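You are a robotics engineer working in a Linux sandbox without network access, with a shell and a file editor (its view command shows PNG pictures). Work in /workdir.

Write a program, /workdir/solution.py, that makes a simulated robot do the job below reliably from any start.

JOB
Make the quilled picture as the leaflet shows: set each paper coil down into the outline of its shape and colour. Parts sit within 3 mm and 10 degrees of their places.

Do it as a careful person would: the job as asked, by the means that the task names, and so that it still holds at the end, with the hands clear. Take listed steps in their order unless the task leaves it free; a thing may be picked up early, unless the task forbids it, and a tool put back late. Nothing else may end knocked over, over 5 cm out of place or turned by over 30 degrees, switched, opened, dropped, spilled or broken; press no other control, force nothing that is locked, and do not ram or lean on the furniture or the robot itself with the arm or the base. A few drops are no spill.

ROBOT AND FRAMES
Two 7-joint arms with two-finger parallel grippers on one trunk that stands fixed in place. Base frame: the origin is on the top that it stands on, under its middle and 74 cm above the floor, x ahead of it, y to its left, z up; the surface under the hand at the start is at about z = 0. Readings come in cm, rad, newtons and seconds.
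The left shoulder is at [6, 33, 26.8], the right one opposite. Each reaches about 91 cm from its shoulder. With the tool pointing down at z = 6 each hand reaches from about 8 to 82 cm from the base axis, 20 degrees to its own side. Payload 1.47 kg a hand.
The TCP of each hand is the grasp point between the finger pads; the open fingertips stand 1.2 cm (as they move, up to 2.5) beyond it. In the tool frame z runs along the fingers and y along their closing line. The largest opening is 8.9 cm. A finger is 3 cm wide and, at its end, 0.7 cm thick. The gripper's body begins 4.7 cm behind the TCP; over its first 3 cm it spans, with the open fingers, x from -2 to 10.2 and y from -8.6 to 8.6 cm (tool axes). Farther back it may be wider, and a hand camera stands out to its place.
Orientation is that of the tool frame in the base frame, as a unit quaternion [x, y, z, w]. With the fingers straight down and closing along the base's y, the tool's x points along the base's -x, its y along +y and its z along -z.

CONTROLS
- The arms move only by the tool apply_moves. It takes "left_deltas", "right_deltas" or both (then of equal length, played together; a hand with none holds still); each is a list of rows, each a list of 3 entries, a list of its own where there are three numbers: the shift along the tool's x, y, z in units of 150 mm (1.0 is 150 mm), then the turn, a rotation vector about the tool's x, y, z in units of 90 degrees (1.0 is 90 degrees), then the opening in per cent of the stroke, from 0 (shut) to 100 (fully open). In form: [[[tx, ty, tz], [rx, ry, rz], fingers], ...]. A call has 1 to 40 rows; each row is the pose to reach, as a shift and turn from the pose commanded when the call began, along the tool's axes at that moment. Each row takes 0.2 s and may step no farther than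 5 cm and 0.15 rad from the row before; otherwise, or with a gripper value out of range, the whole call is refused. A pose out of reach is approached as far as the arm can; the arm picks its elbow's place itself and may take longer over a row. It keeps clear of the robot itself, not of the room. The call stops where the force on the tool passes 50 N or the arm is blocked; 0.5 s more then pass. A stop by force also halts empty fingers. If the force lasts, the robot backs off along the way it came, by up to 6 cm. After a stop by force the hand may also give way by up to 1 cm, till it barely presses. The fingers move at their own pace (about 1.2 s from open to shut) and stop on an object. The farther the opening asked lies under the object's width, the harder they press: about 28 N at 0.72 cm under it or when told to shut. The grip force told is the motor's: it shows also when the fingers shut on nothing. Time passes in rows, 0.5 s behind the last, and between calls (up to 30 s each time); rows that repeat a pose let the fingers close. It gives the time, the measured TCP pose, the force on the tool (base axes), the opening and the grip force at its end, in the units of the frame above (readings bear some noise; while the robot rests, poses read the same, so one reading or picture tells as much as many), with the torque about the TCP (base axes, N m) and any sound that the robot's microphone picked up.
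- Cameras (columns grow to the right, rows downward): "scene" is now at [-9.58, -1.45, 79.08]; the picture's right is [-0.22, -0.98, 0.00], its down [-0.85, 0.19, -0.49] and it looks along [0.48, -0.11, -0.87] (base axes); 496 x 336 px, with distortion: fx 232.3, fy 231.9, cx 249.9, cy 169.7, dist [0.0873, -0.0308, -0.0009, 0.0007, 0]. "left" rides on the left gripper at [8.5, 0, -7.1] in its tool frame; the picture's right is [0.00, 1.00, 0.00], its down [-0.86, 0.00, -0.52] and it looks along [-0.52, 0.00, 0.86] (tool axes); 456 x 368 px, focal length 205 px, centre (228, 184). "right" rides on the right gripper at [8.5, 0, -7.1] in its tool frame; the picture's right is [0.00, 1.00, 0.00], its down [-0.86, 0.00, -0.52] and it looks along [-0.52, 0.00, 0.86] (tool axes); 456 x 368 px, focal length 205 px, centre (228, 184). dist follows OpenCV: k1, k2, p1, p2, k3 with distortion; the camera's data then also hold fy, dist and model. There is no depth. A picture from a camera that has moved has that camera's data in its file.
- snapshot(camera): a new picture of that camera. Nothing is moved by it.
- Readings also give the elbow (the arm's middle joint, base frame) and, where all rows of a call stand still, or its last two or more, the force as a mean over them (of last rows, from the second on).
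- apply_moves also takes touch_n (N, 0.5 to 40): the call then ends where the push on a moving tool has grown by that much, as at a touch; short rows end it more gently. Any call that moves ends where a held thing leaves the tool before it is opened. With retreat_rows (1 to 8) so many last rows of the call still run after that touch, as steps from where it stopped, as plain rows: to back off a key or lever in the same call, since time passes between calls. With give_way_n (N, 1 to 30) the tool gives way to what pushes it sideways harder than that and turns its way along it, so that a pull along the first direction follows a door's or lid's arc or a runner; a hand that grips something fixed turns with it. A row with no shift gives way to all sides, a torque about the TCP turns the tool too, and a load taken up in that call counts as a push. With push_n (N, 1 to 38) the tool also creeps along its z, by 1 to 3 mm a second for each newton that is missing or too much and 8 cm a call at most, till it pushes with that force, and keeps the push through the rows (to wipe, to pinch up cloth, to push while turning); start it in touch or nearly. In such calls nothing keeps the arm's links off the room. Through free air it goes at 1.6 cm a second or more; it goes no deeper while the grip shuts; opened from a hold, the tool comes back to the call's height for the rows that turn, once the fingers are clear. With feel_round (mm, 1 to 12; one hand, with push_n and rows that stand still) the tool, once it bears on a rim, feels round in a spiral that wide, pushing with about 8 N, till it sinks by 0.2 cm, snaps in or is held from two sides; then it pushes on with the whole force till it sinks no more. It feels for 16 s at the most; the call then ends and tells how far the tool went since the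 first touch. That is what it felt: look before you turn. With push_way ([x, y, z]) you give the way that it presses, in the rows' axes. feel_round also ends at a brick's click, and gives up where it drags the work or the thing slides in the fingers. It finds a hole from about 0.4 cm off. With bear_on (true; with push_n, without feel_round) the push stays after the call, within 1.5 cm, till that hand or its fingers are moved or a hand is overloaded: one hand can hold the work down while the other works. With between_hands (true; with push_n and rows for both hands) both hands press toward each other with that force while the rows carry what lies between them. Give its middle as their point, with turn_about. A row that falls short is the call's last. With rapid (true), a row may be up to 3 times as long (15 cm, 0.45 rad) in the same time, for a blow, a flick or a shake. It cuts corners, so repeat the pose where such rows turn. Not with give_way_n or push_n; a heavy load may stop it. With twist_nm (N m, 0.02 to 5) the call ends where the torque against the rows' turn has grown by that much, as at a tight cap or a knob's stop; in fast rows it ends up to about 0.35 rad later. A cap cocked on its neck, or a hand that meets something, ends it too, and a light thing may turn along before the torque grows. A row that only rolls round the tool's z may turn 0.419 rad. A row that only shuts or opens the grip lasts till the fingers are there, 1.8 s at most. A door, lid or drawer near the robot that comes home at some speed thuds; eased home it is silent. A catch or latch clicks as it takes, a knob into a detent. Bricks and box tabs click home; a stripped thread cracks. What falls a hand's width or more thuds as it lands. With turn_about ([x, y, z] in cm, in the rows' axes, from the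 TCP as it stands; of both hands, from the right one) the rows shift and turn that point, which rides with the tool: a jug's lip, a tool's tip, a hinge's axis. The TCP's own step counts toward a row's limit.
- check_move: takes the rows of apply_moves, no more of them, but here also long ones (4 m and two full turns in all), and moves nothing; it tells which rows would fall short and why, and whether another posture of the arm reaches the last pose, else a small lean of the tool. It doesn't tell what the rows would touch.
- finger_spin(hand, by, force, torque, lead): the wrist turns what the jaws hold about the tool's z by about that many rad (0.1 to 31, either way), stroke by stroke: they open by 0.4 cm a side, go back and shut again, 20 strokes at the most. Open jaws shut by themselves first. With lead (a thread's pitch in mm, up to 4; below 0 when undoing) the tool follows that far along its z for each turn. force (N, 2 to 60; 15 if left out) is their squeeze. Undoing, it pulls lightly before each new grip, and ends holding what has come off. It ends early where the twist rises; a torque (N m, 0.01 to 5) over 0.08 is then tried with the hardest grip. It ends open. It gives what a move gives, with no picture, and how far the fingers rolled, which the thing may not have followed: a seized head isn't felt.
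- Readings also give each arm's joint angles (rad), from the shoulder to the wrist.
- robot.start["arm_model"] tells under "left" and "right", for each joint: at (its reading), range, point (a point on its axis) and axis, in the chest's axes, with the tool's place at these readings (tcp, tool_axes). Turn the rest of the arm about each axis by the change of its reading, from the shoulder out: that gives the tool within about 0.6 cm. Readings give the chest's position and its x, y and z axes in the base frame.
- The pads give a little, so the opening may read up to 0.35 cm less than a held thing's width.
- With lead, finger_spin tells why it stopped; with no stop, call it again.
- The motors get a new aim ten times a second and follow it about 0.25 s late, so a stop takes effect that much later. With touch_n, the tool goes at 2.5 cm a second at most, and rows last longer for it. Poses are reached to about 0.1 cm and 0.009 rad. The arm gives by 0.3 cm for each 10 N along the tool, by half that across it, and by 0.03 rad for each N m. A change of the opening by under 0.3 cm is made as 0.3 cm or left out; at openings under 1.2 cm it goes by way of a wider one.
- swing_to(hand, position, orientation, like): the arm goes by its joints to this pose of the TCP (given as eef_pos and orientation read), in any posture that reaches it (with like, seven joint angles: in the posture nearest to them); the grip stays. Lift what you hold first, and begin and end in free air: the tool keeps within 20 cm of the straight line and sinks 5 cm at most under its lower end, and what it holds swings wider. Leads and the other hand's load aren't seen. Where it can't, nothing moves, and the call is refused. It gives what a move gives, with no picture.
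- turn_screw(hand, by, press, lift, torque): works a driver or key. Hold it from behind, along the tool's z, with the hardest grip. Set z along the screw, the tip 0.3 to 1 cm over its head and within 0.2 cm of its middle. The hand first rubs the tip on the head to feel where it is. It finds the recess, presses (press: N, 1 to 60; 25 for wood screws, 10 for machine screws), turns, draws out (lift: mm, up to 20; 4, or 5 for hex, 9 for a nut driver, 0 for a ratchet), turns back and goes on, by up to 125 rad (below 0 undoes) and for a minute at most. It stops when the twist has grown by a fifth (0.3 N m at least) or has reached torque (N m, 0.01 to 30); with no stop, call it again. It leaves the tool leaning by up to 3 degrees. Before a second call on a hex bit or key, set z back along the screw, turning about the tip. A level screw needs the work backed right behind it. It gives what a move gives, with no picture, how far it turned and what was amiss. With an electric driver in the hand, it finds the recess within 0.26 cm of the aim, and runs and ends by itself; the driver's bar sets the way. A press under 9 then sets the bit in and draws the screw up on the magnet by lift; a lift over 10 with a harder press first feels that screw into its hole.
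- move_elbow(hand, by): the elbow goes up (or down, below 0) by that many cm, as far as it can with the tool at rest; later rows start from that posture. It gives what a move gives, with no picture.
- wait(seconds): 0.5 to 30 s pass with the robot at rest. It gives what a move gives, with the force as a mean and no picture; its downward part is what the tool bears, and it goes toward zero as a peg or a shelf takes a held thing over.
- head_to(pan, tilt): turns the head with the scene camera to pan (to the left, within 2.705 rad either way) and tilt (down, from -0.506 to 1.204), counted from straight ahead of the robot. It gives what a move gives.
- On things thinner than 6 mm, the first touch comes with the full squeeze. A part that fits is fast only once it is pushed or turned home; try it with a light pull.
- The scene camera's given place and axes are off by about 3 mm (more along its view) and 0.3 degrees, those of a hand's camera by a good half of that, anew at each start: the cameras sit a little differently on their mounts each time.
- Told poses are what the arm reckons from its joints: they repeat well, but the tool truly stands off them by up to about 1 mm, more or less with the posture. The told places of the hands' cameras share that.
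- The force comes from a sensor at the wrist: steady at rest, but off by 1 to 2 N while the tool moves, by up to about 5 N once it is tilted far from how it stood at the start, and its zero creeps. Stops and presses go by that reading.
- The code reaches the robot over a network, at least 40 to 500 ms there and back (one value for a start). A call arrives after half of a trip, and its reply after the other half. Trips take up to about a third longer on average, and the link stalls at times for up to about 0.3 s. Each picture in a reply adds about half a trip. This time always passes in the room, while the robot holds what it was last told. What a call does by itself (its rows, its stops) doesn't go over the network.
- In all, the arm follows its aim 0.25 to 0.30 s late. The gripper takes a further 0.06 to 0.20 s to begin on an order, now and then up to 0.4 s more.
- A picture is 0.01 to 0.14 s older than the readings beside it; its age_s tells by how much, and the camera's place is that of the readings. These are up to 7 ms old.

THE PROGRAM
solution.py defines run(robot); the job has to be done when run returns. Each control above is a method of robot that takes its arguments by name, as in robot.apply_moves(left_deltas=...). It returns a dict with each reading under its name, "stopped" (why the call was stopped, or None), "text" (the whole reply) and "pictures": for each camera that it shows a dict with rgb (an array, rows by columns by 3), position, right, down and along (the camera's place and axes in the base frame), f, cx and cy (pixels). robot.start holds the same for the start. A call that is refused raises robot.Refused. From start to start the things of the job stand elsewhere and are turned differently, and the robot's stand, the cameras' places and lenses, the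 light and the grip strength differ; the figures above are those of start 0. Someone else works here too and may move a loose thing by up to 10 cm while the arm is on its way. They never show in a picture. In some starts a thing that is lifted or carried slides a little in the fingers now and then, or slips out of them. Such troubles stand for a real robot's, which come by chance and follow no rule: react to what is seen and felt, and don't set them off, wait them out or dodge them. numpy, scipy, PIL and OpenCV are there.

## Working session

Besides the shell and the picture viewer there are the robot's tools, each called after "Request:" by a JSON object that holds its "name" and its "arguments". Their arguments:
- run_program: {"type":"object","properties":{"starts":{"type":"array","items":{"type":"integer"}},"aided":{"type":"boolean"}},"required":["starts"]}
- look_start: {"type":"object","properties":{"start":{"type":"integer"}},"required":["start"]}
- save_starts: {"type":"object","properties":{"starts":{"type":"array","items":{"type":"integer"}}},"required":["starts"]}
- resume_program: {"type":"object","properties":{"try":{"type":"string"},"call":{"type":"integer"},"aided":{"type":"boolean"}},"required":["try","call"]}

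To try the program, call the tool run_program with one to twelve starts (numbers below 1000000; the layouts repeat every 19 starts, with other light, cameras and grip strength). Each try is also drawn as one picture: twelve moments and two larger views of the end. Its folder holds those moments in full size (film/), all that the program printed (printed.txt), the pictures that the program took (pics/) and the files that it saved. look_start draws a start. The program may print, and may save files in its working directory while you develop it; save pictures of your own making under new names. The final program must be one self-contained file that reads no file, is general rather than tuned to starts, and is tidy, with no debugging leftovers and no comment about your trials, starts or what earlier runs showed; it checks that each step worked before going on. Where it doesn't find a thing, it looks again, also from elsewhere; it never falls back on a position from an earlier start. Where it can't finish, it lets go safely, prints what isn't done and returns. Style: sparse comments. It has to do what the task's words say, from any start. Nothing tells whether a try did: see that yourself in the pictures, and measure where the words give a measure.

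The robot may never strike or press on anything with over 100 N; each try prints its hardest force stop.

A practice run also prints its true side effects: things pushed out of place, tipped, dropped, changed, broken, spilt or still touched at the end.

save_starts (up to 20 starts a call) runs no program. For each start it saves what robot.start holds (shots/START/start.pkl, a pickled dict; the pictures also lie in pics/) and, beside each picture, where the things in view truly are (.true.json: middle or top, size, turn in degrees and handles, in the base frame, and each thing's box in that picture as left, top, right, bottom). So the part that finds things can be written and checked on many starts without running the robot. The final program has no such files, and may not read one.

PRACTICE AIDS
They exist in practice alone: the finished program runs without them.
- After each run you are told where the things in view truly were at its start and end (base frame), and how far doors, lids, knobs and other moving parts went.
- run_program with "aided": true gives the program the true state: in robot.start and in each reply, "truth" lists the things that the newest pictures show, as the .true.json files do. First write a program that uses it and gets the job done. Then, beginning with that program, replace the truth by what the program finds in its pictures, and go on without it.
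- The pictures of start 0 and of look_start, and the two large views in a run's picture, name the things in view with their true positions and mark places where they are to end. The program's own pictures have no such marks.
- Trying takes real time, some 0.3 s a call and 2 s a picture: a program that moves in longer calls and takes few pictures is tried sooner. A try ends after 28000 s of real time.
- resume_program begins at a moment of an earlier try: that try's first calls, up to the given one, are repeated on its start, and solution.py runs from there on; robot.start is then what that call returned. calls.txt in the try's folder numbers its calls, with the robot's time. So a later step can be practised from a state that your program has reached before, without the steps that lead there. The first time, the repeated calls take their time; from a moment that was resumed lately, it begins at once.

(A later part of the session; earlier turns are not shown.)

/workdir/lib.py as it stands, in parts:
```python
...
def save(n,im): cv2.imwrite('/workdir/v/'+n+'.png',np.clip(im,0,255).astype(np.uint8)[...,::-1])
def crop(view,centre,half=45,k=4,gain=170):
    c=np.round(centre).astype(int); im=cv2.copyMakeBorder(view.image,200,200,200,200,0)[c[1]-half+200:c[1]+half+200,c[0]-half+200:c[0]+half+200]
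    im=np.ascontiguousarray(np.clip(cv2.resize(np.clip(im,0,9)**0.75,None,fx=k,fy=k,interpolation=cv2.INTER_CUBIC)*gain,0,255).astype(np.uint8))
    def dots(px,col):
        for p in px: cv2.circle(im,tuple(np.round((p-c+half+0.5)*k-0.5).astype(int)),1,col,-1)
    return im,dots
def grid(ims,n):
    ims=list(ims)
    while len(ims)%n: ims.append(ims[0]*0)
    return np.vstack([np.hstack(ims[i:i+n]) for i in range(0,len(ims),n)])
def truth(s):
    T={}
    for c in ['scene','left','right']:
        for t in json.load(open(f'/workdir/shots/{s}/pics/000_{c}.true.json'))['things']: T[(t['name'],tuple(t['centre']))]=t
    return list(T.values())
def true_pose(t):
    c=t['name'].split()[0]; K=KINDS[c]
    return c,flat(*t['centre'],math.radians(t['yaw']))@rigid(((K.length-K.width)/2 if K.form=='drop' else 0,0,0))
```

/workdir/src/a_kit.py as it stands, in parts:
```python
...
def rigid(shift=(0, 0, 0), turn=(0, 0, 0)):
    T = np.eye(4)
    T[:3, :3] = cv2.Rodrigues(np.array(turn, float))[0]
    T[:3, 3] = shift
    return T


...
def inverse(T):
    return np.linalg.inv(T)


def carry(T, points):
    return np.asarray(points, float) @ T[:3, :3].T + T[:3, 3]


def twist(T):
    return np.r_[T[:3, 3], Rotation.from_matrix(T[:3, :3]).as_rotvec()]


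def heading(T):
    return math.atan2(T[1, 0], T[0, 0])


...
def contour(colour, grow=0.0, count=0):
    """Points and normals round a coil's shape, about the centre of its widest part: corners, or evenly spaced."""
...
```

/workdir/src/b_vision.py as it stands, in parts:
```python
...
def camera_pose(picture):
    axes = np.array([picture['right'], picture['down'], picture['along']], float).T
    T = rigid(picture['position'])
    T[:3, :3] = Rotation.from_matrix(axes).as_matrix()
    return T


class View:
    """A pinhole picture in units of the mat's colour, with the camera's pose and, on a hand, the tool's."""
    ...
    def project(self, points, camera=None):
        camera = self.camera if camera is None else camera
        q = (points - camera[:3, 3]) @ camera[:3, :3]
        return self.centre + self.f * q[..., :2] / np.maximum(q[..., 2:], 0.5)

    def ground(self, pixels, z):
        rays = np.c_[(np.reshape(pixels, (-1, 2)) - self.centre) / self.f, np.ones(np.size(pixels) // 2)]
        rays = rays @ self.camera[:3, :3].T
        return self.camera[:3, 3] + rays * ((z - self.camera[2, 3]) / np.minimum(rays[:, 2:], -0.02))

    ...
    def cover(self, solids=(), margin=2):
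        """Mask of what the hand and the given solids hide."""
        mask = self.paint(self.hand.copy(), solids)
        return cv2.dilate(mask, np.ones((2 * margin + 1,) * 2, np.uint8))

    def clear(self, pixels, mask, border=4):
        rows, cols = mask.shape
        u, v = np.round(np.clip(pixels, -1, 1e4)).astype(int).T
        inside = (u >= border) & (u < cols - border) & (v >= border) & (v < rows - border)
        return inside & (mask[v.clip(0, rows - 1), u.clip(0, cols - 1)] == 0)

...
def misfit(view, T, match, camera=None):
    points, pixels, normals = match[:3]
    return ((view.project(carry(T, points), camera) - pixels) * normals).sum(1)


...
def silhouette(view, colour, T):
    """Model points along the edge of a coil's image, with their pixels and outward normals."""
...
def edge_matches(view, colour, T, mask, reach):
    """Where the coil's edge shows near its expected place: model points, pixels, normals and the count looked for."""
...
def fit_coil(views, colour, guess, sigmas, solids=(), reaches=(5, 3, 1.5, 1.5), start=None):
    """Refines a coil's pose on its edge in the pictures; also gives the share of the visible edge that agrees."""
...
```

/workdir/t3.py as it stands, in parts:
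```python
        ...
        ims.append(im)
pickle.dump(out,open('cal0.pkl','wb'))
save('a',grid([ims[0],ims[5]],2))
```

View /workdir/v/a.png

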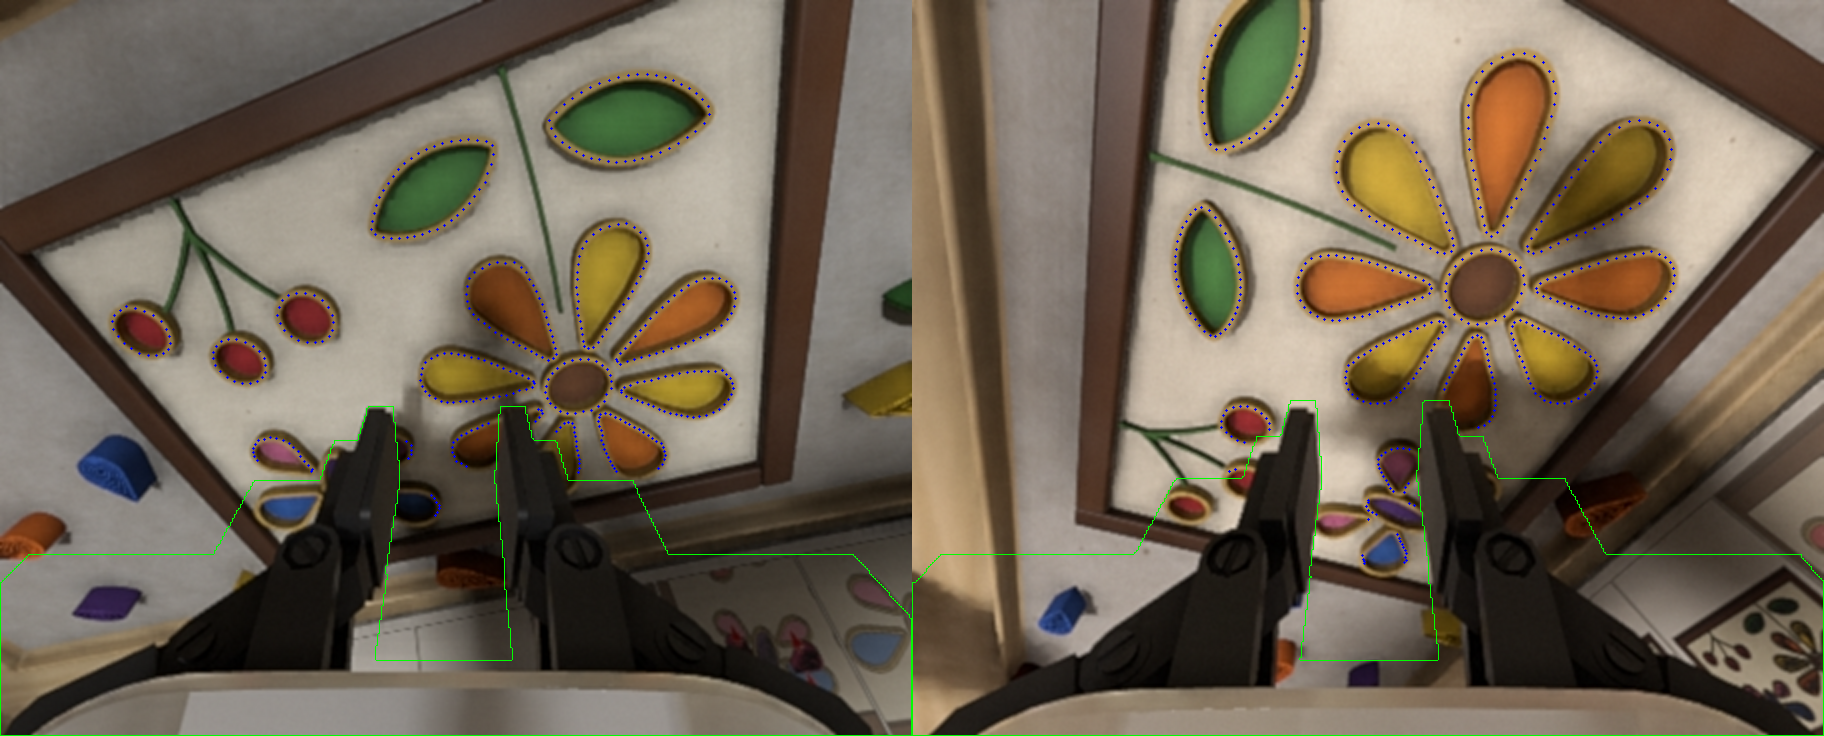

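```bash
cd /workdir; cat > t4.py <<'E'
from lib import *
def tool_pose(r,side):
    T=rigid(r[side+'_eef_pos']); T[:3,:3]=Rotation.from_quat(r[side+'_orientation']).as_matrix(); return T
for s in range(19):
    st=pickle.load(open(f'shots/{s}/start.pkl','rb'))
    print(s,*[twist(inverse(tool_pose(st,side))@camera_pose(st['pictures'][side])) for side in ('left','right')],st['pictures']['left']['f'],st['pictures']['right']['f'])
L=pickle.load(open('runs/004_start0/log.pkl','rb'))
for l in L:
    side=l[1]; print(l[0],side,twist(inverse(tool_pose(l[2],side))@camera_pose(l[3]['pictures'][side])), np.array(l[2][side+'_eef_pos'])-l[4])
print(L[0][3]['text'],L[0][3]['taken']); print(L[0][2]['text'])
E
python3 t4.py
```

```text
0 [ 8.53   0.027 -7.02  -0.425 -0.426  1.529] [ 8.4    0.011 -7.07  -0.425 -0.426  1.528] 204.8 204.8
1 [ 8.53   0.05  -7.02  -0.427 -0.427  1.53 ] [ 8.48  -0.13  -7.06  -0.427 -0.427  1.53 ] 204.8 204.8
2 [ 8.48  -0.05  -7.05  -0.427 -0.427  1.528] [ 8.63   0.107 -7.05  -0.427 -0.428  1.529] 204.8 204.8
3 [ 8.486 -0.02  -7.057 -0.426 -0.425  1.528] [ 8.556  0.08  -7.037 -0.426 -0.426  1.528] 204.8 204.8
4 [ 8.47   0.01  -7.03  -0.426 -0.426  1.529] [ 8.614 -0.084 -7.023 -0.428 -0.425  1.529] 204.8 204.8
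5 [ 8.546 -0.038 -7.037 -0.427 -0.425  1.53 ] [ 8.52   0.117 -7.04  -0.425 -0.425  1.53 ] 204.8 204.8
6 [ 8.47   0.01  -7.04  -0.425 -0.427  1.527] [ 8.55  -0.143 -7.04  -0.425 -0.426  1.529] 204.8 204.8
7 [ 8.42  -0.01  -7.05  -0.425 -0.427  1.528] [ 8.67  -0.04  -7.03  -0.424 -0.426  1.529] 204.8 204.8
8 [ 8.52   0.01  -7.03  -0.426 -0.423  1.529] [ 8.36   0.01  -7.04  -0.425 -0.424  1.529] 204.8 204.8
9 [ 8.49  -0.024 -7.03  -0.427 -0.425  1.527] [ 8.546  0.12  -7.047 -0.425 -0.425  1.529] 204.8 204.8
10 [ 8.49   0.007 -7.06  -0.425 -0.426  1.53 ] [ 8.602 -0.064 -7.044 -0.425 -0.424  1.53 ] 204.8 204.8
11 [ 8.616 -0.037 -7.007 -0.427 -0.425  1.528] [ 8.37   0.042 -7.05  -0.429 -0.424  1.528] 204.8 204.8
12 [ 8.526  0.044 -7.017 -0.428 -0.428  1.527] [ 8.41  -0.14  -7.01  -0.428 -0.428  1.527] 204.8 204.8
13 [ 8.47  -0.013 -7.03  -0.427 -0.427  1.53 ] [ 8.62   0.1   -7.05  -0.427 -0.427  1.529] 204.8 204.8
14 [ 8.51  -0.04  -7.03  -0.426 -0.427  1.528] [ 8.58   0.08  -7.02  -0.427 -0.427  1.527] 204.8 204.8
15 [ 8.556 -0.016 -7.027 -0.426 -0.424  1.53 ] [ 8.366  0.056 -7.027 -0.427 -0.422  1.529] 204.8 204.8
16 [ 8.534  0.037 -7.033 -0.427 -0.425  1.53 ] [ 8.446 -0.123 -7.027 -0.426 -0.424  1.529] 204.8 204.8
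17 [ 8.506  0.07  -6.997 -0.426 -0.425  1.53 ] [ 8.47  -0.106 -7.06  -0.426 -0.426  1.531] 204.8 204.8
18 [ 8.52  -0.04  -7.02  -0.425 -0.425  1.527] [ 8.48   0.13  -7.03  -0.425 -0.424  1.527] 204.8 204.8
spin left [ 8.54   0.009 -7.07  -0.425 -0.43   1.524] [-0.06  0.02 -0.05]
spin left [ 8.467  0.026 -7.046 -0.425 -0.424  1.529] [ 0.02 -0.03 -0.03]
spin left [ 8.482  0.025 -7.04  -0.426 -0.427  1.529] [-0.01 -0.02  0.  ]
spin left [ 8.423  0.016 -7.103 -0.425 -0.427  1.532] [ 0.03  0.05 -0.03]
yellow:over left [ 8.546  0.107 -6.996 -0.427 -0.428  1.529] [0.042 0.03  0.   ]
yellow:above left [ 8.469  0.044 -7.044 -0.423 -0.423  1.53 ] [-0.012 -0.018 -0.01 ]
yellow:open left [ 8.498  0.053 -7.01  -0.425 -0.426  1.527] [ 0.028 -0.038  0.01 ]
yellow:shut left [ 8.489  0.022 -7.019 -0.427 -0.423  1.528] [ 0.018 -0.038  0.01 ]
yellow:up left [ 8.501 -0.017 -7.019 -0.427 -0.424  1.528] [0.018 0.052 0.05 ]
orange:over left [ 8.509 -0.016 -7.014 -0.426 -0.426  1.526] [-0.001  0.03   0.02 ]
orange:above left [ 8.542  0.057 -7.007 -0.424 -0.426  1.526] [-0.027 -0.027  0.03 ]
orange:open left [ 8.512 -0.025 -7.024 -0.426 -0.427  1.527] [0.043 0.013 0.   ]
orange:shut left [ 8.515 -0.035 -7.034 -0.426 -0.427  1.527] [0.053 0.013 0.   ]
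orange:up left [ 8.544 -0.027 -7.024 -0.426 -0.427  1.527] [0.033 0.003 0.02 ]
green:over left [ 8.504  0.024 -7.053 -0.425 -0.425  1.526] [ 0.04   0.004 -0.01 ]
green:above left [ 8.512  0.048 -7.036 -0.424 -0.424  1.53 ] [ 0.   -0.04 -0.02]
green:open left [ 8.517  0.038 -7.029 -0.426 -0.426  1.529] [0.02 0.06 0.  ]
green:shut left [ 8.525  0.026 -7.029 -0.426 -0.427  1.529] [0.01 0.07 0.  ]
green:up left [ 8.559  0.039 -7.009 -0.427 -0.426  1.529] [ 0.02  0.08 -0.03]
pink:over left [ 8.534  0.03  -7.006 -0.427 -0.426  1.527] [ 0.024  0.019 -0.01 ]
pink:above left [ 8.508  0.043 -7.073 -0.425 -0.423  1.529] [ 0.056 -0.005 -0.02 ]
pink:open left [ 8.517  0.042 -7.06  -0.425 -0.424  1.528] [ 0.046 -0.005 -0.05 ]
pink:shut left [ 8.526  0.04  -7.05  -0.424 -0.424  1.528] [ 0.056  0.005 -0.02 ]
pink:up left [ 8.525  0.031 -7.019 -0.427 -0.424  1.528] [ 0.056  0.065 -0.01 ]
brown:over left [ 8.58   0.033 -7.031 -0.427 -0.427  1.528] [ 0.027  0.043 -0.07 ]
brown:above left [ 8.466  0.035 -7.077 -0.424 -0.422  1.528] [ 0.05 -0.04 -0.02]
brown:open left [ 8.496  0.057 -7.043 -0.425 -0.425  1.53 ] [ 0.05 -0.02 -0.02]
brown:shut left [ 8.494  0.037 -7.033 -0.425 -0.425  1.53 ] [ 0.03 -0.02 -0.01]
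brown:up left [ 8.535  0.044 -7.041 -0.427 -0.425  1.53 ] [ 0.09  0.06 -0.03]
spin right [ 8.474 -0.114 -7.041 -0.43  -0.423  1.529] [-0.08  0.01 -0.16]
spin right [ 8.519  0.058 -7.014 -0.427 -0.426  1.528] [-0.11 -0.09 -0.14]
spin right [ 8.598  0.01  -7.016 -0.427 -0.426  1.526] [-0.12 -0.06 -0.12]
spin right [ 8.511 -0.098 -7.011 -0.427 -0.425  1.527] [-0.07 -0.09 -0.16]
blue:over right [ 8.545  0.146 -7.028 -0.426 -0.432  1.529] [ 0.132 -0.091  0.   ]
blue:above right [ 8.523  0.104 -7.044 -0.425 -0.427  1.528] [-0.786 -6.017  1.01 ]
blue:open right [ 8.491  0.065 -7.099 -0.426 -0.425  1.527] [-0.686 -6.087  2.72 ]
blue:shut right [ 8.501  0.065 -7.066 -0.427 -0.427  1.526] [-0.686 -6.077  2.73 ]
blue:up right [ 8.542  0.09  -7.048 -0.423 -0.428  1.527] [-0.626 -6.097  2.76 ]
purple:over right [ 8.566  0.137 -7.067 -0.425 -0.427  1.527] [-5.676 -4.047  0.11 ]
purple:above right [ 8.557  0.053 -7.021 -0.426 -0.425  1.527] [-6.03 -3.95  0.05]
purple:open right [ 8.557  0.067 -7.003 -0.427 -0.428  1.526] [-6.07 -3.9   0.09]
purple:shut right [ 8.545  0.092 -7.023 -0.427 -0.428  1.526] [-6.09 -3.88  0.07]
purple:up right [ 8.505  0.086 -7.002 -0.424 -0.429  1.527] [-6.02 -3.89  0.1 ]
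taken 
time: 3.7
left_eef_pos: [34.44, -5.98, 8.95]
left_orientation: [0.175, 0.984, 0.002, -0.002]
left_ft_force: [-0.1, 0.3, -0.5]
left_moment: [-0.08, 0.0, 0.01]
left_gripper_width: 3.15
left_grip_force: 0.1
left_joint angles: [0.696, 0.251, 0.25, 2.166, -0.091, 0.74, -2.487]
left_elbow: [14.49, 24.22, 53.9]
right_eef_pos: [39.97, -44.97, 25.02]
right_orientation: [0.294, 0.956, -0.002, 0.002]
right_ft_force: [-0.1, -0.1, 0.0]
right_moment: [0.02, -0.01, 0.0]
right_gripper_width: 8.87
right_grip_force: 0.0
right_joint angles: [0.806, -0.717, -0.916, 2.325, -0.569, 1.342, -2.372]
right_elbow: [-2.58, -48.11, 51.01]
left joints allow a turn about the tool's z of: [1.222, -5.76]
chest position: [0.01, -0.01, 26.82]
chest axes: [[1.0, 0.0, 0.0], [0.0, 1.0, 0.0], [0.0, 0.0, 1.0]]
head pan, tilt: [-0.222, 1.059]
```

```bash
cd /workdir; cat > t4.py <<'E'
from lib import *
def tool_pose(r,side):
    T=rigid(r[side+'_eef_pos']); T[:3,:3]=Rotation.from_quat(r[side+'_orientation']).as_matrix(); return T
M=rigid((8.51,0,-7.035),(-0.4262,-0.4262,1.5285))
for s in range(0,19,2):
    st=pickle.load(open(f'shots/{s}/start.pkl','rb'))
    print(s,*[(camera_pose(st['pictures'][side])@inverse(M))[:3,3]-st[side+'_eef_pos'] for side in ('left','right')], [np.round(np.array(st['arm_model'][side]['tcp'])+st['chest position']-st[side+'_eef_pos'],2) for side in ('left','right')])
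L=pickle.load(open('runs/004_start0/log.pkl','rb'))
for l in L[:33]:
    side=l[1]; T=camera_pose(l[3]['pictures'][side])@inverse(M); E=tool_pose(l[2],side); C=rigid(l[4]); C[:3,:3]=l[5]
    print(l[0],side,'cam-cmd',T[:3,3]-l[4],twist(inverse(C)@T)[3:],'eef-cmd', E[:3,3]-l[4],twist(inverse(C)@E)[3:])
L=pickle.load(open('runs/003_start0/log.pkl','rb'))
for l in L[:30]:
    side=l[1]
    if side=='scene': continue
    T=camera_pose(l[3]['pictures'][side])@inverse(M); E=tool_pose(l[2],side)
    print(l[0],side,'cam',T[:3,3],'eef-cam', E[:3,3]-T[:3,3],twist(inverse(T)@E)[3:])
E
python3 t4.py
```

```text
0 [-0.027  0.023 -0.024] [0.102 0.007 0.025] [array([ 0.03, -0.02,  0.03]), array([ 0.01, -0.03,  0.04])]
2 [ 0.036 -0.049  0.023] [-0.112  0.098  0.024] [array([ 0.01, -0.02,  0.01]), array([-0.04, -0.02,  0.01])]
4 [ 0.038  0.008 -0.008] [-0.1   -0.075 -0.008] [array([ 0.  , -0.01,  0.  ]), array([-0.02,  0.  ,  0.01])]
6 [ 0.035  0.011 -0.001] [-0.046 -0.153 -0.003] [array([ 0.  , -0.01, -0.01]), array([-0.01, -0.  , -0.03])]
8 [-0.025  0.026 -0.023] [ 0.135  0.014 -0.013] [array([ 0.03, -0.01,  0.01]), array([ 0.01, -0.04,  0.03])]
10 [ 0.012 -0.01   0.015] [-0.107 -0.066 -0.01 ] [array([-0.01, -0.02,  0.  ]), array([-0.01, -0.01, -0.03])]
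12 [-0.001  0.047  0.   ] [ 0.116 -0.131 -0.005] [array([0.  , 0.01, 0.  ]), array([-0.01,  0.  , -0.03])]
14 [ 0.007 -0.043  0.003] [-0.064  0.084 -0.008] [array([-0.03, -0.04,  0.  ]), array([-0.03, -0.04, -0.02])]
16 [-0.027  0.037 -0.006] [ 0.051 -0.112 -0.023] [array([-0.01, -0.03,  0.02]), array([-0.02, -0.02, -0.01])]
18 [-0.019 -0.031 -0.026] [ 0.015  0.141 -0.023] [array([0.03, 0.01, 0.  ]), array([0.02, 0.02, 0.  ])]
spin left cam-cmd [-0.075  0.029  0.   ] [ 0.001  0.003 -0.   ] eef-cmd [-0.06  0.02 -0.05] [-0.003  0.005  0.003]
spin left cam-cmd [ 0.003  0.005 -0.039] [-0.     0.005 -0.001] eef-cmd [ 0.02 -0.03 -0.03] [ 0.     0.003 -0.001]
spin left cam-cmd [-0.041 -0.024  0.005] [-0.002 -0.004  0.002] eef-cmd [-0.01 -0.02  0.  ] [-0.003 -0.004  0.001]
spin left cam-cmd [-0.011 -0.024  0.034] [-0.    -0.002 -0.   ] eef-cmd [ 0.03  0.05 -0.03] [-0.    -0.003 -0.004]
yellow:over left cam-cmd [-0.053  0.001 -0.025] [0.    0.001 0.001] eef-cmd [0.042 0.03  0.   ] [-0.     0.003  0.   ]
yellow:above left cam-cmd [-0.053 -0.005 -0.031] [-0.     0.001  0.001] eef-cmd [-0.012 -0.018 -0.01 ] [ 0.    -0.003  0.   ]
yellow:open left cam-cmd [-0.032 -0.036 -0.022] [0.    0.001 0.   ] eef-cmd [ 0.028 -0.038  0.01 ] [0.    0.    0.001]
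yellow:shut left cam-cmd [-0.031 -0.028 -0.015] [0.001 0.001 0.   ] eef-cmd [ 0.018 -0.038  0.01 ] [0.003 0.    0.001]
yellow:up left cam-cmd [0.007 0.053 0.027] [ 0.001  0.001 -0.   ] eef-cmd [0.018 0.052 0.05 ] [0.003 0.    0.001]
orange:over left cam-cmd [ 0.002  0.033 -0.004] [-0.001 -0.001 -0.   ] eef-cmd [-0.001  0.03   0.02 ] [-0.001 -0.002  0.003]
orange:above left cam-cmd [ 0.019  0.027 -0.007] [-0.    -0.002  0.001] eef-cmd [-0.027 -0.027  0.03 ] [-0.002 -0.003  0.003]
orange:open left cam-cmd [ 0.023  0.008 -0.01 ] [-0.001 -0.002  0.002] eef-cmd [0.043 0.013 0.   ] [-0.001 -0.002  0.003]
orange:shut left cam-cmd [0.024 0.007 0.001] [-0.001 -0.002  0.002] eef-cmd [0.053 0.013 0.   ] [-0.001 -0.002  0.003]
orange:up left cam-cmd [0.007 0.026 0.013] [-0.001 -0.002  0.001] eef-cmd [0.033 0.003 0.02 ] [-0.001 -0.002  0.003]
green:over left cam-cmd [-0.005  0.008 -0.007] [0.004 0.001 0.001] eef-cmd [ 0.04   0.004 -0.01 ] [ 0.003 -0.     0.004]
green:above left cam-cmd [-0.044 -0.052 -0.042] [0.003 0.001 0.001] eef-cmd [ 0.   -0.04 -0.02] [ 0.004 -0.002 -0.   ]
green:open left cam-cmd [-0.014  0.062 -0.004] [0.001 0.001 0.   ] eef-cmd [0.02 0.06 0.  ] [ 0.002  0.001 -0.   ]
green:shut left cam-cmd [-0.014  0.061 -0.004] [0.002 0.001 0.   ] eef-cmd [0.01 0.07 0.  ] [ 0.002  0.001 -0.   ]
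green:up left cam-cmd [-0.031  0.044 -0.053] [ 0.001  0.001 -0.   ] eef-cmd [ 0.02  0.08 -0.03] [ 0.002  0.001 -0.   ]
pink:over left cam-cmd [-0.025  0.007 -0.039] [0.002 0.004 0.001] eef-cmd [ 0.024  0.019 -0.01 ] [0.002 0.004 0.002]
pink:above left cam-cmd [-0.005 -0.01  -0.008] [0.001 0.003 0.001] eef-cmd [ 0.056 -0.005 -0.02 ] [ 0.003 -0.     0.002]
pink:open left cam-cmd [-0.007 -0.014 -0.044] [0.002 0.003 0.001] eef-cmd [ 0.046 -0.005 -0.05 ] [0.002 0.001 0.002]
pink:shut left cam-cmd [ 0.004 -0.016 -0.026] [0.002 0.004 0.001] eef-cmd [ 0.056  0.005 -0.02 ] [0.002 0.001 0.002]
pink:up left cam-cmd [ 0.001  0.058 -0.033] [0.001 0.003 0.001] eef-cmd [ 0.056  0.065 -0.01 ] [0.003 0.002 0.002]
brown:over left cam-cmd [-0.011 -0.015 -0.063] [ 0.003 -0.001  0.004] eef-cmd [ 0.027  0.043 -0.07 ] [ 0.003 -0.     0.005]
brown:above left cam-cmd [-0.001 -0.019 -0.011] [-0.004 -0.002  0.   ] eef-cmd [ 0.05 -0.04 -0.02] [-0.003 -0.006  0.002]
brown:open left cam-cmd [ 0.    -0.01  -0.022] [-0.003 -0.001  0.   ] eef-cmd [ 0.05 -0.02 -0.02] [-0.003 -0.003 -0.001]
brown:shut left cam-cmd [ 0.001 -0.01  -0.022] [-0.003 -0.001  0.   ] eef-cmd [ 0.03 -0.02 -0.01] [-0.003 -0.003 -0.001]
brown:up left cam-cmd [ 0.04   0.037 -0.026] [-0.003 -0.001  0.   ] eef-cmd [ 0.09  0.06 -0.03] [-0.001 -0.001 -0.001]
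spin right cam-cmd [-0.018 -0.046 -0.149] [ 0.004 -0.003 -0.002] eef-cmd [-0.08  0.01 -0.16] [ 0.009 -0.003 -0.001]
spin right cam-cmd [-0.049 -0.065 -0.155] [ 0.002 -0.005 -0.002] eef-cmd [-0.11 -0.09 -0.14] [ 0.002 -0.004 -0.002]
spin right cam-cmd [-0.03  -0.058 -0.135] [-0.004 -0.001 -0.005] eef-cmd [-0.12 -0.06 -0.12] [-0.004 -0.001 -0.003]
spin right cam-cmd [ 0.002 -0.064 -0.183] [ 0.002  0.01  -0.006] eef-cmd [-0.07 -0.09 -0.16] [ 0.002  0.01  -0.004]
board left cam [38.061 -2.701  7.99 ] eef-cam [ 0.039 -0.029 -0.   ] [-0.001  0.    -0.   ]
board left cam [38.468 -1.013  7.985] eef-cam [ 0.022 -0.037  0.025] [ 0.001 -0.001 -0.   ]
board left cam [37.298  1.777  8.017] eef-cam [0.062 0.013 0.003] [-0.    -0.001 -0.   ]
board left cam [34.474  3.02   8.001] eef-cam [ 0.026  0.01  -0.011] [ 0.002 -0.001  0.   ]
board left cam [31.618  1.817  8.012] eef-cam [ 0.032 -0.027 -0.022] [ 0.002 -0.    -0.   ]
board left cam [30.505 -0.989  7.999] eef-cam [0.055 0.009 0.001] [0.    0.001 0.001]
board left cam [31.637 -3.835  8.007] eef-cam [ 0.043 -0.015  0.023] [-0.    -0.    -0.001]
board left cam [34.501 -5.03   8.002] eef-cam [ 0.059  0.01  -0.012] [-0.     0.001  0.001]
board left cam [ 34.438 -16.001   8.004] eef-cam [ 0.032  0.011 -0.014] [-0.     0.002  0.001]
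board left cam [ 31.612 -14.803   8.027] eef-cam [-0.002 -0.007  0.023] [-0.001  0.001  0.   ]
board left cam [ 30.437 -11.978   8.027] eef-cam [ 0.033  0.018 -0.037] [0.002 0.001 0.   ]
board left cam [31.584 -9.166  7.984] eef-cam [ 0.056  0.036 -0.004] [ 0.002 -0.     0.001]
board left cam [34.454 -7.992  8.004] eef-cam [ 0.016  0.002 -0.024] [-0.    -0.002 -0.001]
board left cam [37.294 -9.176  7.976] eef-cam [ 0.076 -0.004  0.024] [ 0.    -0.001  0.   ]
board left cam [ 38.476 -12.022   7.983] eef-cam [ 0.054  0.012 -0.013] [-0.001 -0.001  0.   ]
board left cam [ 38.13  -13.714   8.017] eef-cam [ 0.03  -0.016  0.003] [-0.001 -0.001 -0.   ]
touch left cam [27.976 -7.688  4.56 ] eef-cam [ 0.024 -0.012 -0.06 ] [-0.001 -0.001  0.002]
touch left cam [27.91  -7.638  5.225] eef-cam [ 0.05  -0.012  0.005] [-0.001  0.    -0.   ]
touch left cam [20.06   0.008  4.035] eef-cam [ 0.03  -0.118 -0.015] [-0.001 -0.002  0.001]
touch left cam [30.948 27.062  2.932] eef-cam [ 0.032 -0.012  0.008] [-0.001 -0.     0.002]
touch left cam [30.982 27.002  3.017] eef-cam [ 0.028 -0.012 -0.017] [-0.001 -0.002  0.002]
touch left cam [30.995 27.021  2.861] eef-cam [ 0.035 -0.011 -0.011] [-0.001 -0.001 -0.   ]
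touch left cam [34.454  6.599  5.128] eef-cam [0.016 0.031 0.022] [-0.    -0.001  0.   ]
grip0 left cam [34.417 -6.031  8.981] eef-cam [0.053 0.021 0.009] [-0.001 -0.     0.   ]
grip15 left cam [34.416 -6.031  8.98 ] eef-cam [0.054 0.021 0.01 ] [-0.001 -0.001  0.   ]
grip20 left cam [34.406 -6.031  8.98 ] eef-cam [0.064 0.021 0.01 ] [-0.001 -0.001  0.   ]
grip25 left cam [34.406 -6.031  8.97 ] eef-cam [0.054 0.021 0.01 ] [-0.001 -0.001  0.   ]
grip30 left cam [34.406 -6.032  8.97 ] eef-cam [0.054 0.022 0.01 ] [-0.001 -0.001  0.   ]
grip35 left cam [34.406 -6.032  8.97 ] eef-cam [0.054 0.022 0.01 ] [-0.001 -0.001  0.   ]
grip40 left cam [34.406 -6.032  8.97 ] eef-cam [ 0.054  0.022 -0.   ] [-0.001 -0.001  0.   ]
```

```bash
cd /workdir; cat > t5.py <<'E'
from lib import *
import time
L=pickle.load(open('runs/004_start0/log.pkl','rb')); cal=pickle.load(open('cal0.pkl','rb'))
M=rigid((8.51,0,-7.035),(-0.4262,-0.4262,1.5285))
TR=[true_pose(t) for t in truth(0)[1:]]
ims=[]
for l in L[4:29]:
    side=l[1]; _,c,w,b=cal[side]; col,stage=l[0].split(':')
    v=View(l[3]['pictures'][side],w,c,M,l[2][side+'_gripper_width'])
    if stage=='over':
        nxt=L[L.index(l)+2] if False else None
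    T=min([t for cc,t in TR if cc==col],key=lambda t:np.linalg.norm(t[:2,3]-[x for x in L if x[0]==col+':open'][0][4][:2]))
    t0=time.time()
    if stage=='up':
        g=v.tool@inhand
    else: g=T
    F,q=fit_coil([v],col,g,(1,1,0.01,1e-4,1e-4,.5))
    if stage=='shut': inhand=inverse(v.tool)@F
    print(l[0],twist(inverse(T)@F)[[0,1,2,5]],'in tool',(inverse(v.tool)@F)[:3,3],round(math.degrees(heading(inverse(v.tool)@F)),1),round(q,2),round(time.time()-t0,3))
    im,dots=crop(v,v.project(F[:3,3]),half=42,k=4)
    m=edge_matches(v,col,F,v.cover(),1.5)
    dots(silhouette(v,col,F)[1],(0,255,255)); dots(m[1],(255,255,255)); ims.append(im)
save('a',grid([ims[i*5+j] for j in (0,1,3,4) for i in range(5)],5))
E
python3 t5.py
```

```text
yellow:over [-0.047  0.003  0.001  0.007] in tool [ 6.044 -0.054  5.682] 179.6 0.61 0.017
yellow:above [-0.033 -0.007  0.    -0.   ] in tool [ 0.027 -0.06   4.669] 180.0 0.89 0.009
yellow:open [-0.031  0.007  0.001  0.005] in tool [-0.005 -0.026  2.476] 179.7 0.81 0.009
yellow:shut [-0.058  0.019  0.002  0.003] in tool [ 0.029 -0.012  2.483] 179.8 0.72 0.008
yellow:up [0.027 0.004 3.246 0.008] in tool [0.024 0.016 2.481] 179.5 0.76 0.008
orange:over [0.02  0.023 0.001 0.008] in tool [ 5.996 -0.037  5.687] -0.5 0.71 0.009
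orange:above [-0.003  0.027 -0.    -0.017] in tool [-0.014 -0.055  4.693] 0.9 0.96 0.009
orange:open [-0.014  0.068  0.001 -0.002] in tool [-0.011 -0.094  2.489] 0.0 0.86 0.009
orange:shut [-0.027 -0.004  0.001 -0.011] in tool [-0.022 -0.022  2.5  ] 0.6 0.78 0.008
orange:up [-0.023 -0.01   3.213 -0.018] in tool [-0.041 -0.005  2.5  ] 1.0 0.92 0.008
green:over [ 0.003 -0.033  0.     0.001] in tool [ 5.996 -0.025  5.701] 179.9 0.94 0.01
green:above [ 0.006 -0.009 -0.001  0.002] in tool [-0.07  -0.024  4.659] 179.8 0.92 0.009
green:open [ 0.034 -0.019 -0.     0.   ] in tool [ 0.021 -0.043  2.497] 180.0 0.93 0.009
green:shut [0.03  0.01  0.    0.003] in tool [ 0.024 -0.014  2.496] 179.8 0.9 0.008
green:up [ 0.009  0.034  3.15  -0.003] in tool [ 0.025 -0.003  2.496] -179.8 0.98 0.009
pink:over [ 0.004 -0.082  0.    -0.032] in tool [5.972 0.063 5.684] 1.8 0.83 0.009
pink:above [-0.041 -0.079 -0.     0.001] in tool [-0.075  0.083  4.692] -0.2 1.0 0.008
pink:open [-0.015 -0.086 -0.    -0.011] in tool [-0.049  0.087  2.456] 0.6 0.99 0.015
pink:shut [-0.03   0.011 -0.    -0.002] in tool [-0.063  0.002  2.474] 0.0 0.97 0.021
pink:up [-0.092  0.005  3.192  0.006] in tool [-0.054 -0.015  2.475] -0.4 1.0 0.008
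brown:over [-0.002 -0.078  0.001  0.   ] in tool [5.99  0.06  5.628] -0.3 0.96 0.01
brown:above [-0.039 -0.076 -0.001  0.   ] in tool [-0.05   0.058  4.691] -0.0 1.0 0.012
brown:open [-0.06  -0.064 -0.001 -0.   ] in tool [-0.066  0.056  2.479] -0.0 0.74 0.011
brown:shut [-0.059  0.002 -0.001  0.   ] in tool [-0.065 -0.009  2.479] -0.0 0.92 0.011
brown:up [-0.098  0.035  3.195  0.   ] in tool [-0.055 -0.007  2.479] -0.0 1.0 0.011
```

View /workdir/v/a.png

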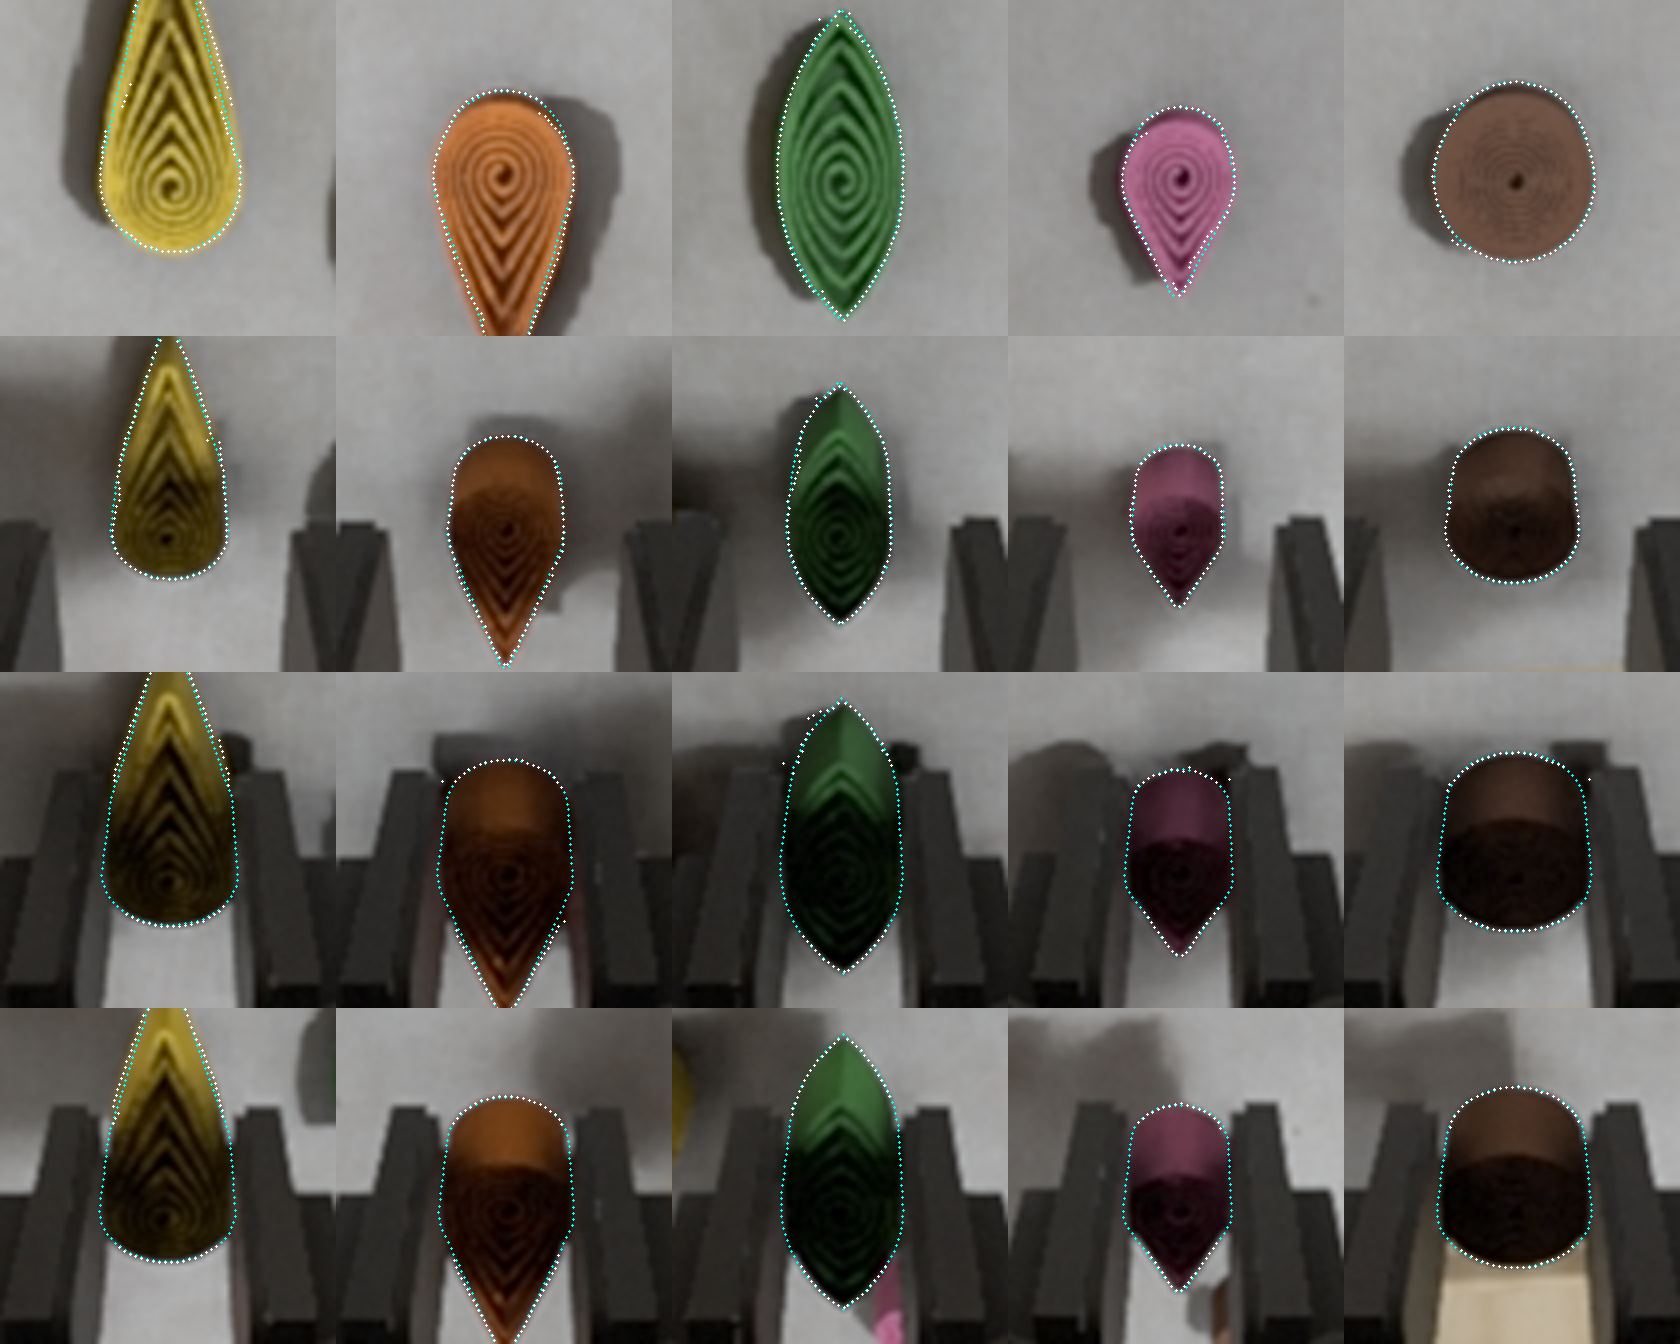

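```bash
cd /workdir; cat > t6.py <<'E'
from lib import *
L=pickle.load(open('runs/004_start0/log.pkl','rb')); cal=pickle.load(open('cal0.pkl','rb'))
M=rigid((8.51,0,-7.035),(-0.4262,-0.4262,1.5285))
TR=[true_pose(t) for t in truth(0)[1:]]
V=[View(l[3]['pictures'][l[1]],cal[l[1]][2],cal[l[1]][1],M,l[2][l[1]+'_gripper_width']) for l in L if not l[0].endswith(('shut','up'))]
res={}
for col,T in TR:
    for v in V:
        if np.linalg.norm(v.camera[:3,3]-T[:3,3])>20: continue
        s=silhouette(v,col,T)
        if not v.clear(s[1],v.cover()).all(): continue
        F,q=fit_coil([v],col,T,(1,1,0.01,1e-4,1e-4,.5))
        if q<.5: continue
        m=edge_matches(v,col,F,v.cover(),2.0)
        r=-misfit(v,F,m)*np.linalg.norm(v.camera[:3,3]-T[:3,3])/v.f
        top=np.abs(m[0][:,2])>0.79
        res.setdefault({'yellow':'orange'}.get(col,col),[]).append(np.c_[m[0],r][top])
for col,R in res.items():
    n=len(R); R=np.vstack(R); print(col,n)
    e=np.linspace(R[:,0].min()-1e-3,R[:,0].max(),13)
    for zs in (1,-1):
        print('  z',zs,[ (round((a+b)/2,1), round(np.median(R[(R[:,0]>a)&(R[:,0]<=b)&(R[:,2]*zs>0),3])*10,2)) for a,b in zip(e,e[1:])])
E
python3 t6.py 2>&1 | sed 's/np.float64//g'
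```

```text
numpy/_core/fromnumeric.py:3860: RuntimeWarning: Mean of empty slice.
  return _methods._mean(a, axis=axis, dtype=dtype,
numpy/_core/_methods.py:144: RuntimeWarning: invalid value encountered in scalar divide
  ret = ret.dtype.type(ret / rcount)
brown 5
  z 1 [((-1.0), (-0.05)), ((-0.9), (0.09)), ((-0.7), (0.07)), ((-0.5), (0.05)), ((-0.3), (0.07)), ((-0.1), (0.06)), ((0.1), (0.07)), ((0.3), (0.05)), ((0.5), (0.02)), ((0.7), (0.0)), ((0.9), (0.07)), ((1.0), (0.01))]
  z -1 [((-1.0), (-0.06)), ((-0.9), (-0.01)), ((-0.7), (-0.01)), ((-0.5), (-0.02)), ((-0.3), (0.1)), ((-0.1), (0.24)), ((0.1), (0.57)), ((0.3), (0.93)), ((0.5), (0.16)), ((0.7), (0.15)), ((0.9), (-0.07)), ((1.0), (-0.12))]
orange 26
  z 1 [((-3.0), (-0.39)), ((-2.7), (-0.08)), ((-2.3), (0.04)), ((-2.0), (-0.0)), ((-1.6), (0.24)), ((-1.3), (0.43)), ((-0.9), (0.34)), ((-0.6), (0.15)), ((-0.2), (-0.14)), ((0.1), (-0.12)), ((0.5), (-0.04)), ((0.8), (0.03))]
  z -1 [((-3.0), (-0.38)), ((-2.7), (-0.06)), ((-2.3), (0.14)), ((-2.0), (0.33)), ((-1.6), (0.48)), ((-1.3), (0.65)), ((-0.9), (0.57)), ((-0.6), (0.19)), ((-0.2), (-0.21)), ((0.1), (-0.26)), ((0.5), (-0.2)), ((0.8), (-0.03))]
green 7
  z 1 [((-1.9), (-0.37)), ((-1.6), (0.05)), ((-1.2), (-0.0)), ((-0.9), (-0.04)), ((-0.5), (0.01)), ((-0.2), (-0.02)), ((0.2), (0.02)), ((0.5), (0.1)), ((0.9), (0.04)), ((1.2), (-0.12)), ((1.6), (-0.13)), ((1.9), (-0.06))]
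  z -1 [((-1.9), (-0.06)), ((-1.6), (0.01)), ((-1.2), (0.02)), ((-0.9), (0.03)), ((-0.5), (0.04)), ((-0.2), (0.01)), ((0.2), (0.14)), ((0.5), (0.19)), ((0.9), (0.19)), ((1.2), (-0.13)), ((1.6), (-0.26)), ((1.9), (-0.61))]
purple 2
  z 1 [((-1.5), (-0.16)), ((-1.3), (0.01)), ((-1.0), (0.03)), ((-0.7), (-0.1)), ((-0.4), (-0.06)), ((-0.1), (0.07)), ((0.1), (0.07)), ((0.4), (0.11)), ((0.7), (-0.32)), ((1.0), (-0.68)), ((1.3), (-0.2)), ((1.5), (-0.0))]
  z -1 [((-1.5), (0.03)), ((-1.3), (-0.01)), ((-1.0), (-0.11)), ((-0.7), (-0.05)), ((-0.4), (-0.0)), ((-0.1), (-0.0)), ((0.1), (-0.02)), ((0.4), (0.03)), ((0.7), (0.03)), ((1.0), (-0.02)), ((1.3), (-0.03)), ((1.5), (-0.11))]
blue 3
  z 1 [((-2.1), (0.13)), ((-1.8), (0.45)), ((-1.5), (-1.23)), ((-1.3), (-0.89)), ((-1.0), (-0.26)), ((-0.7), (0.21)), ((-0.5), (0.19)), ((-0.2), (0.15)), ((0.1), (0.19)), ((0.4), (0.24)), ((0.6), (0.21)), ((0.9), (0.04))]
  z -1 [((-2.1), (-0.85)), ((-1.8), (0.1)), ((-1.5), (0.08)), ((-1.3), (0.12)), ((-1.0), (0.15)), ((-0.7), (0.22)), ((-0.5), (0.18)), ((-0.2), (nan)), ((0.1), (nan)), ((0.4), (nan)), ((0.6), (nan)), ((0.9), (nan))]
pink 8
  z 1 [((-1.6), (-0.4)), ((-1.4), (-0.04)), ((-1.2), (0.07)), ((-1.0), (0.12)), ((-0.8), (0.15)), ((-0.5), (0.14)), ((-0.3), (0.05)), ((-0.1), (0.05)), ((0.1), (0.08)), ((0.3), (0.2)), ((0.5), (0.06)), ((0.7), (-0.11))]
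  z -1 [((-1.6), (-0.35)), ((-1.4), (-0.01)), ((-1.2), (0.01)), ((-1.0), (-0.06)), ((-0.8), (-0.06)), ((-0.5), (-0.08)), ((-0.3), (-0.25)), ((-0.1), (-0.29)), ((0.1), (-0.09)), ((0.3), (0.11)), ((0.5), (0.04)), ((0.7), (-0.07))]
```

```bash
cd /workdir; cat > t7.py <<'E'
from lib import *
from scipy.optimize import least_squares
L=pickle.load(open('runs/004_start0/log.pkl','rb')); cal=pickle.load(open('cal0.pkl','rb'))
M=rigid((8.51,0,-7.035),(-0.4262,-0.4262,1.5285))
TR=[true_pose(t) for t in truth(0)[1:]]
V=[View(l[3]['pictures'][l[1]],cal[l[1]][2],cal[l[1]][1],M,l[2][l[1]+'_gripper_width']) for l in L if not l[0].endswith(('shut','up'))]
res={}
for col,T in TR:
    views=[v for v in V if np.linalg.norm(v.camera[:3,3]-T[:3,3])<19 and v.clear(silhouette(v,col,T)[1],v.cover()).all()]
    for v in views:
        F,q=fit_coil([v],col,T,(1,1,0.01,1e-4,1e-4,.5))
        if q<.5: continue
        m=edge_matches(v,col,F,v.cover(),2.0)
        for zs in (1,-1):
            sel=m[0][:,2]*zs>0.79
            if sel.any(): res.setdefault({'yellow':'orange'}.get(col,col),[]).append(carry(inverse(F),v.ground(m[1][sel],F[2,3]+zs*.8)))
im=np.full((900,1500,3),255,np.uint8)
for (col,R),o in zip([(k,res[k]) for k in ('orange','blue','pink','green')],[(750,250),(1280,250),(400,680),(1000,680)]):
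    R=np.vstack(R); k=190
    for p in R: cv2.circle(im,(int(o[0]-150+p[0]*k),int(o[1]+p[1]*k)),1,(255,0,0) if p[2]>0 else (0,0,255),-1)
    cv2.polylines(im,[np.round(contour(col,0,200)[0][:,:2]*k+[o[0]-150,o[1]]).astype(np.int32)],True,(0,160,0),1)
    if col=='orange':
        R=R[R[:,2]>0]; a=np.arctan2(np.abs(R[:,1]),R[:,0]+.8); r=np.hypot(R[:,1],R[:,0]+.8)
        for lo in range(0,180,6):
            s=(a>=np.radians(lo))&(a<np.radians(lo+6)); rr=np.median(r[s]); aa=np.median(a[s]); print(round(rr*np.cos(aa)-.8,3),round(rr*np.sin(aa),3),end=' | ')
save('a',im)
E
python3 t7.py 2>&1 | sed 's/np.float64//g'
```

```text
0.994 0.098 | 0.962 0.276 | 0.892 0.449 | 0.795 0.608 | 0.659 0.744 | 0.507 0.857 | 0.337 0.925 | 0.168 0.975 | -0.011 0.983 | -0.174 0.968 | -0.313 0.943 | -0.454 0.92 | -0.566 0.893 | -0.67 0.86 | -0.751 0.841 | -0.84 0.819 | -0.94 0.794 | -1.008 0.771 | -1.087 0.763 | -1.17 0.72 | -1.267 0.712 | -1.361 0.678 | -1.462 0.649 | -1.566 0.601 | -1.666 0.57 | -1.81 0.516 | -1.968 0.442 | -2.203 0.372 | -2.54 0.257 | -2.985 0.112 | 
```

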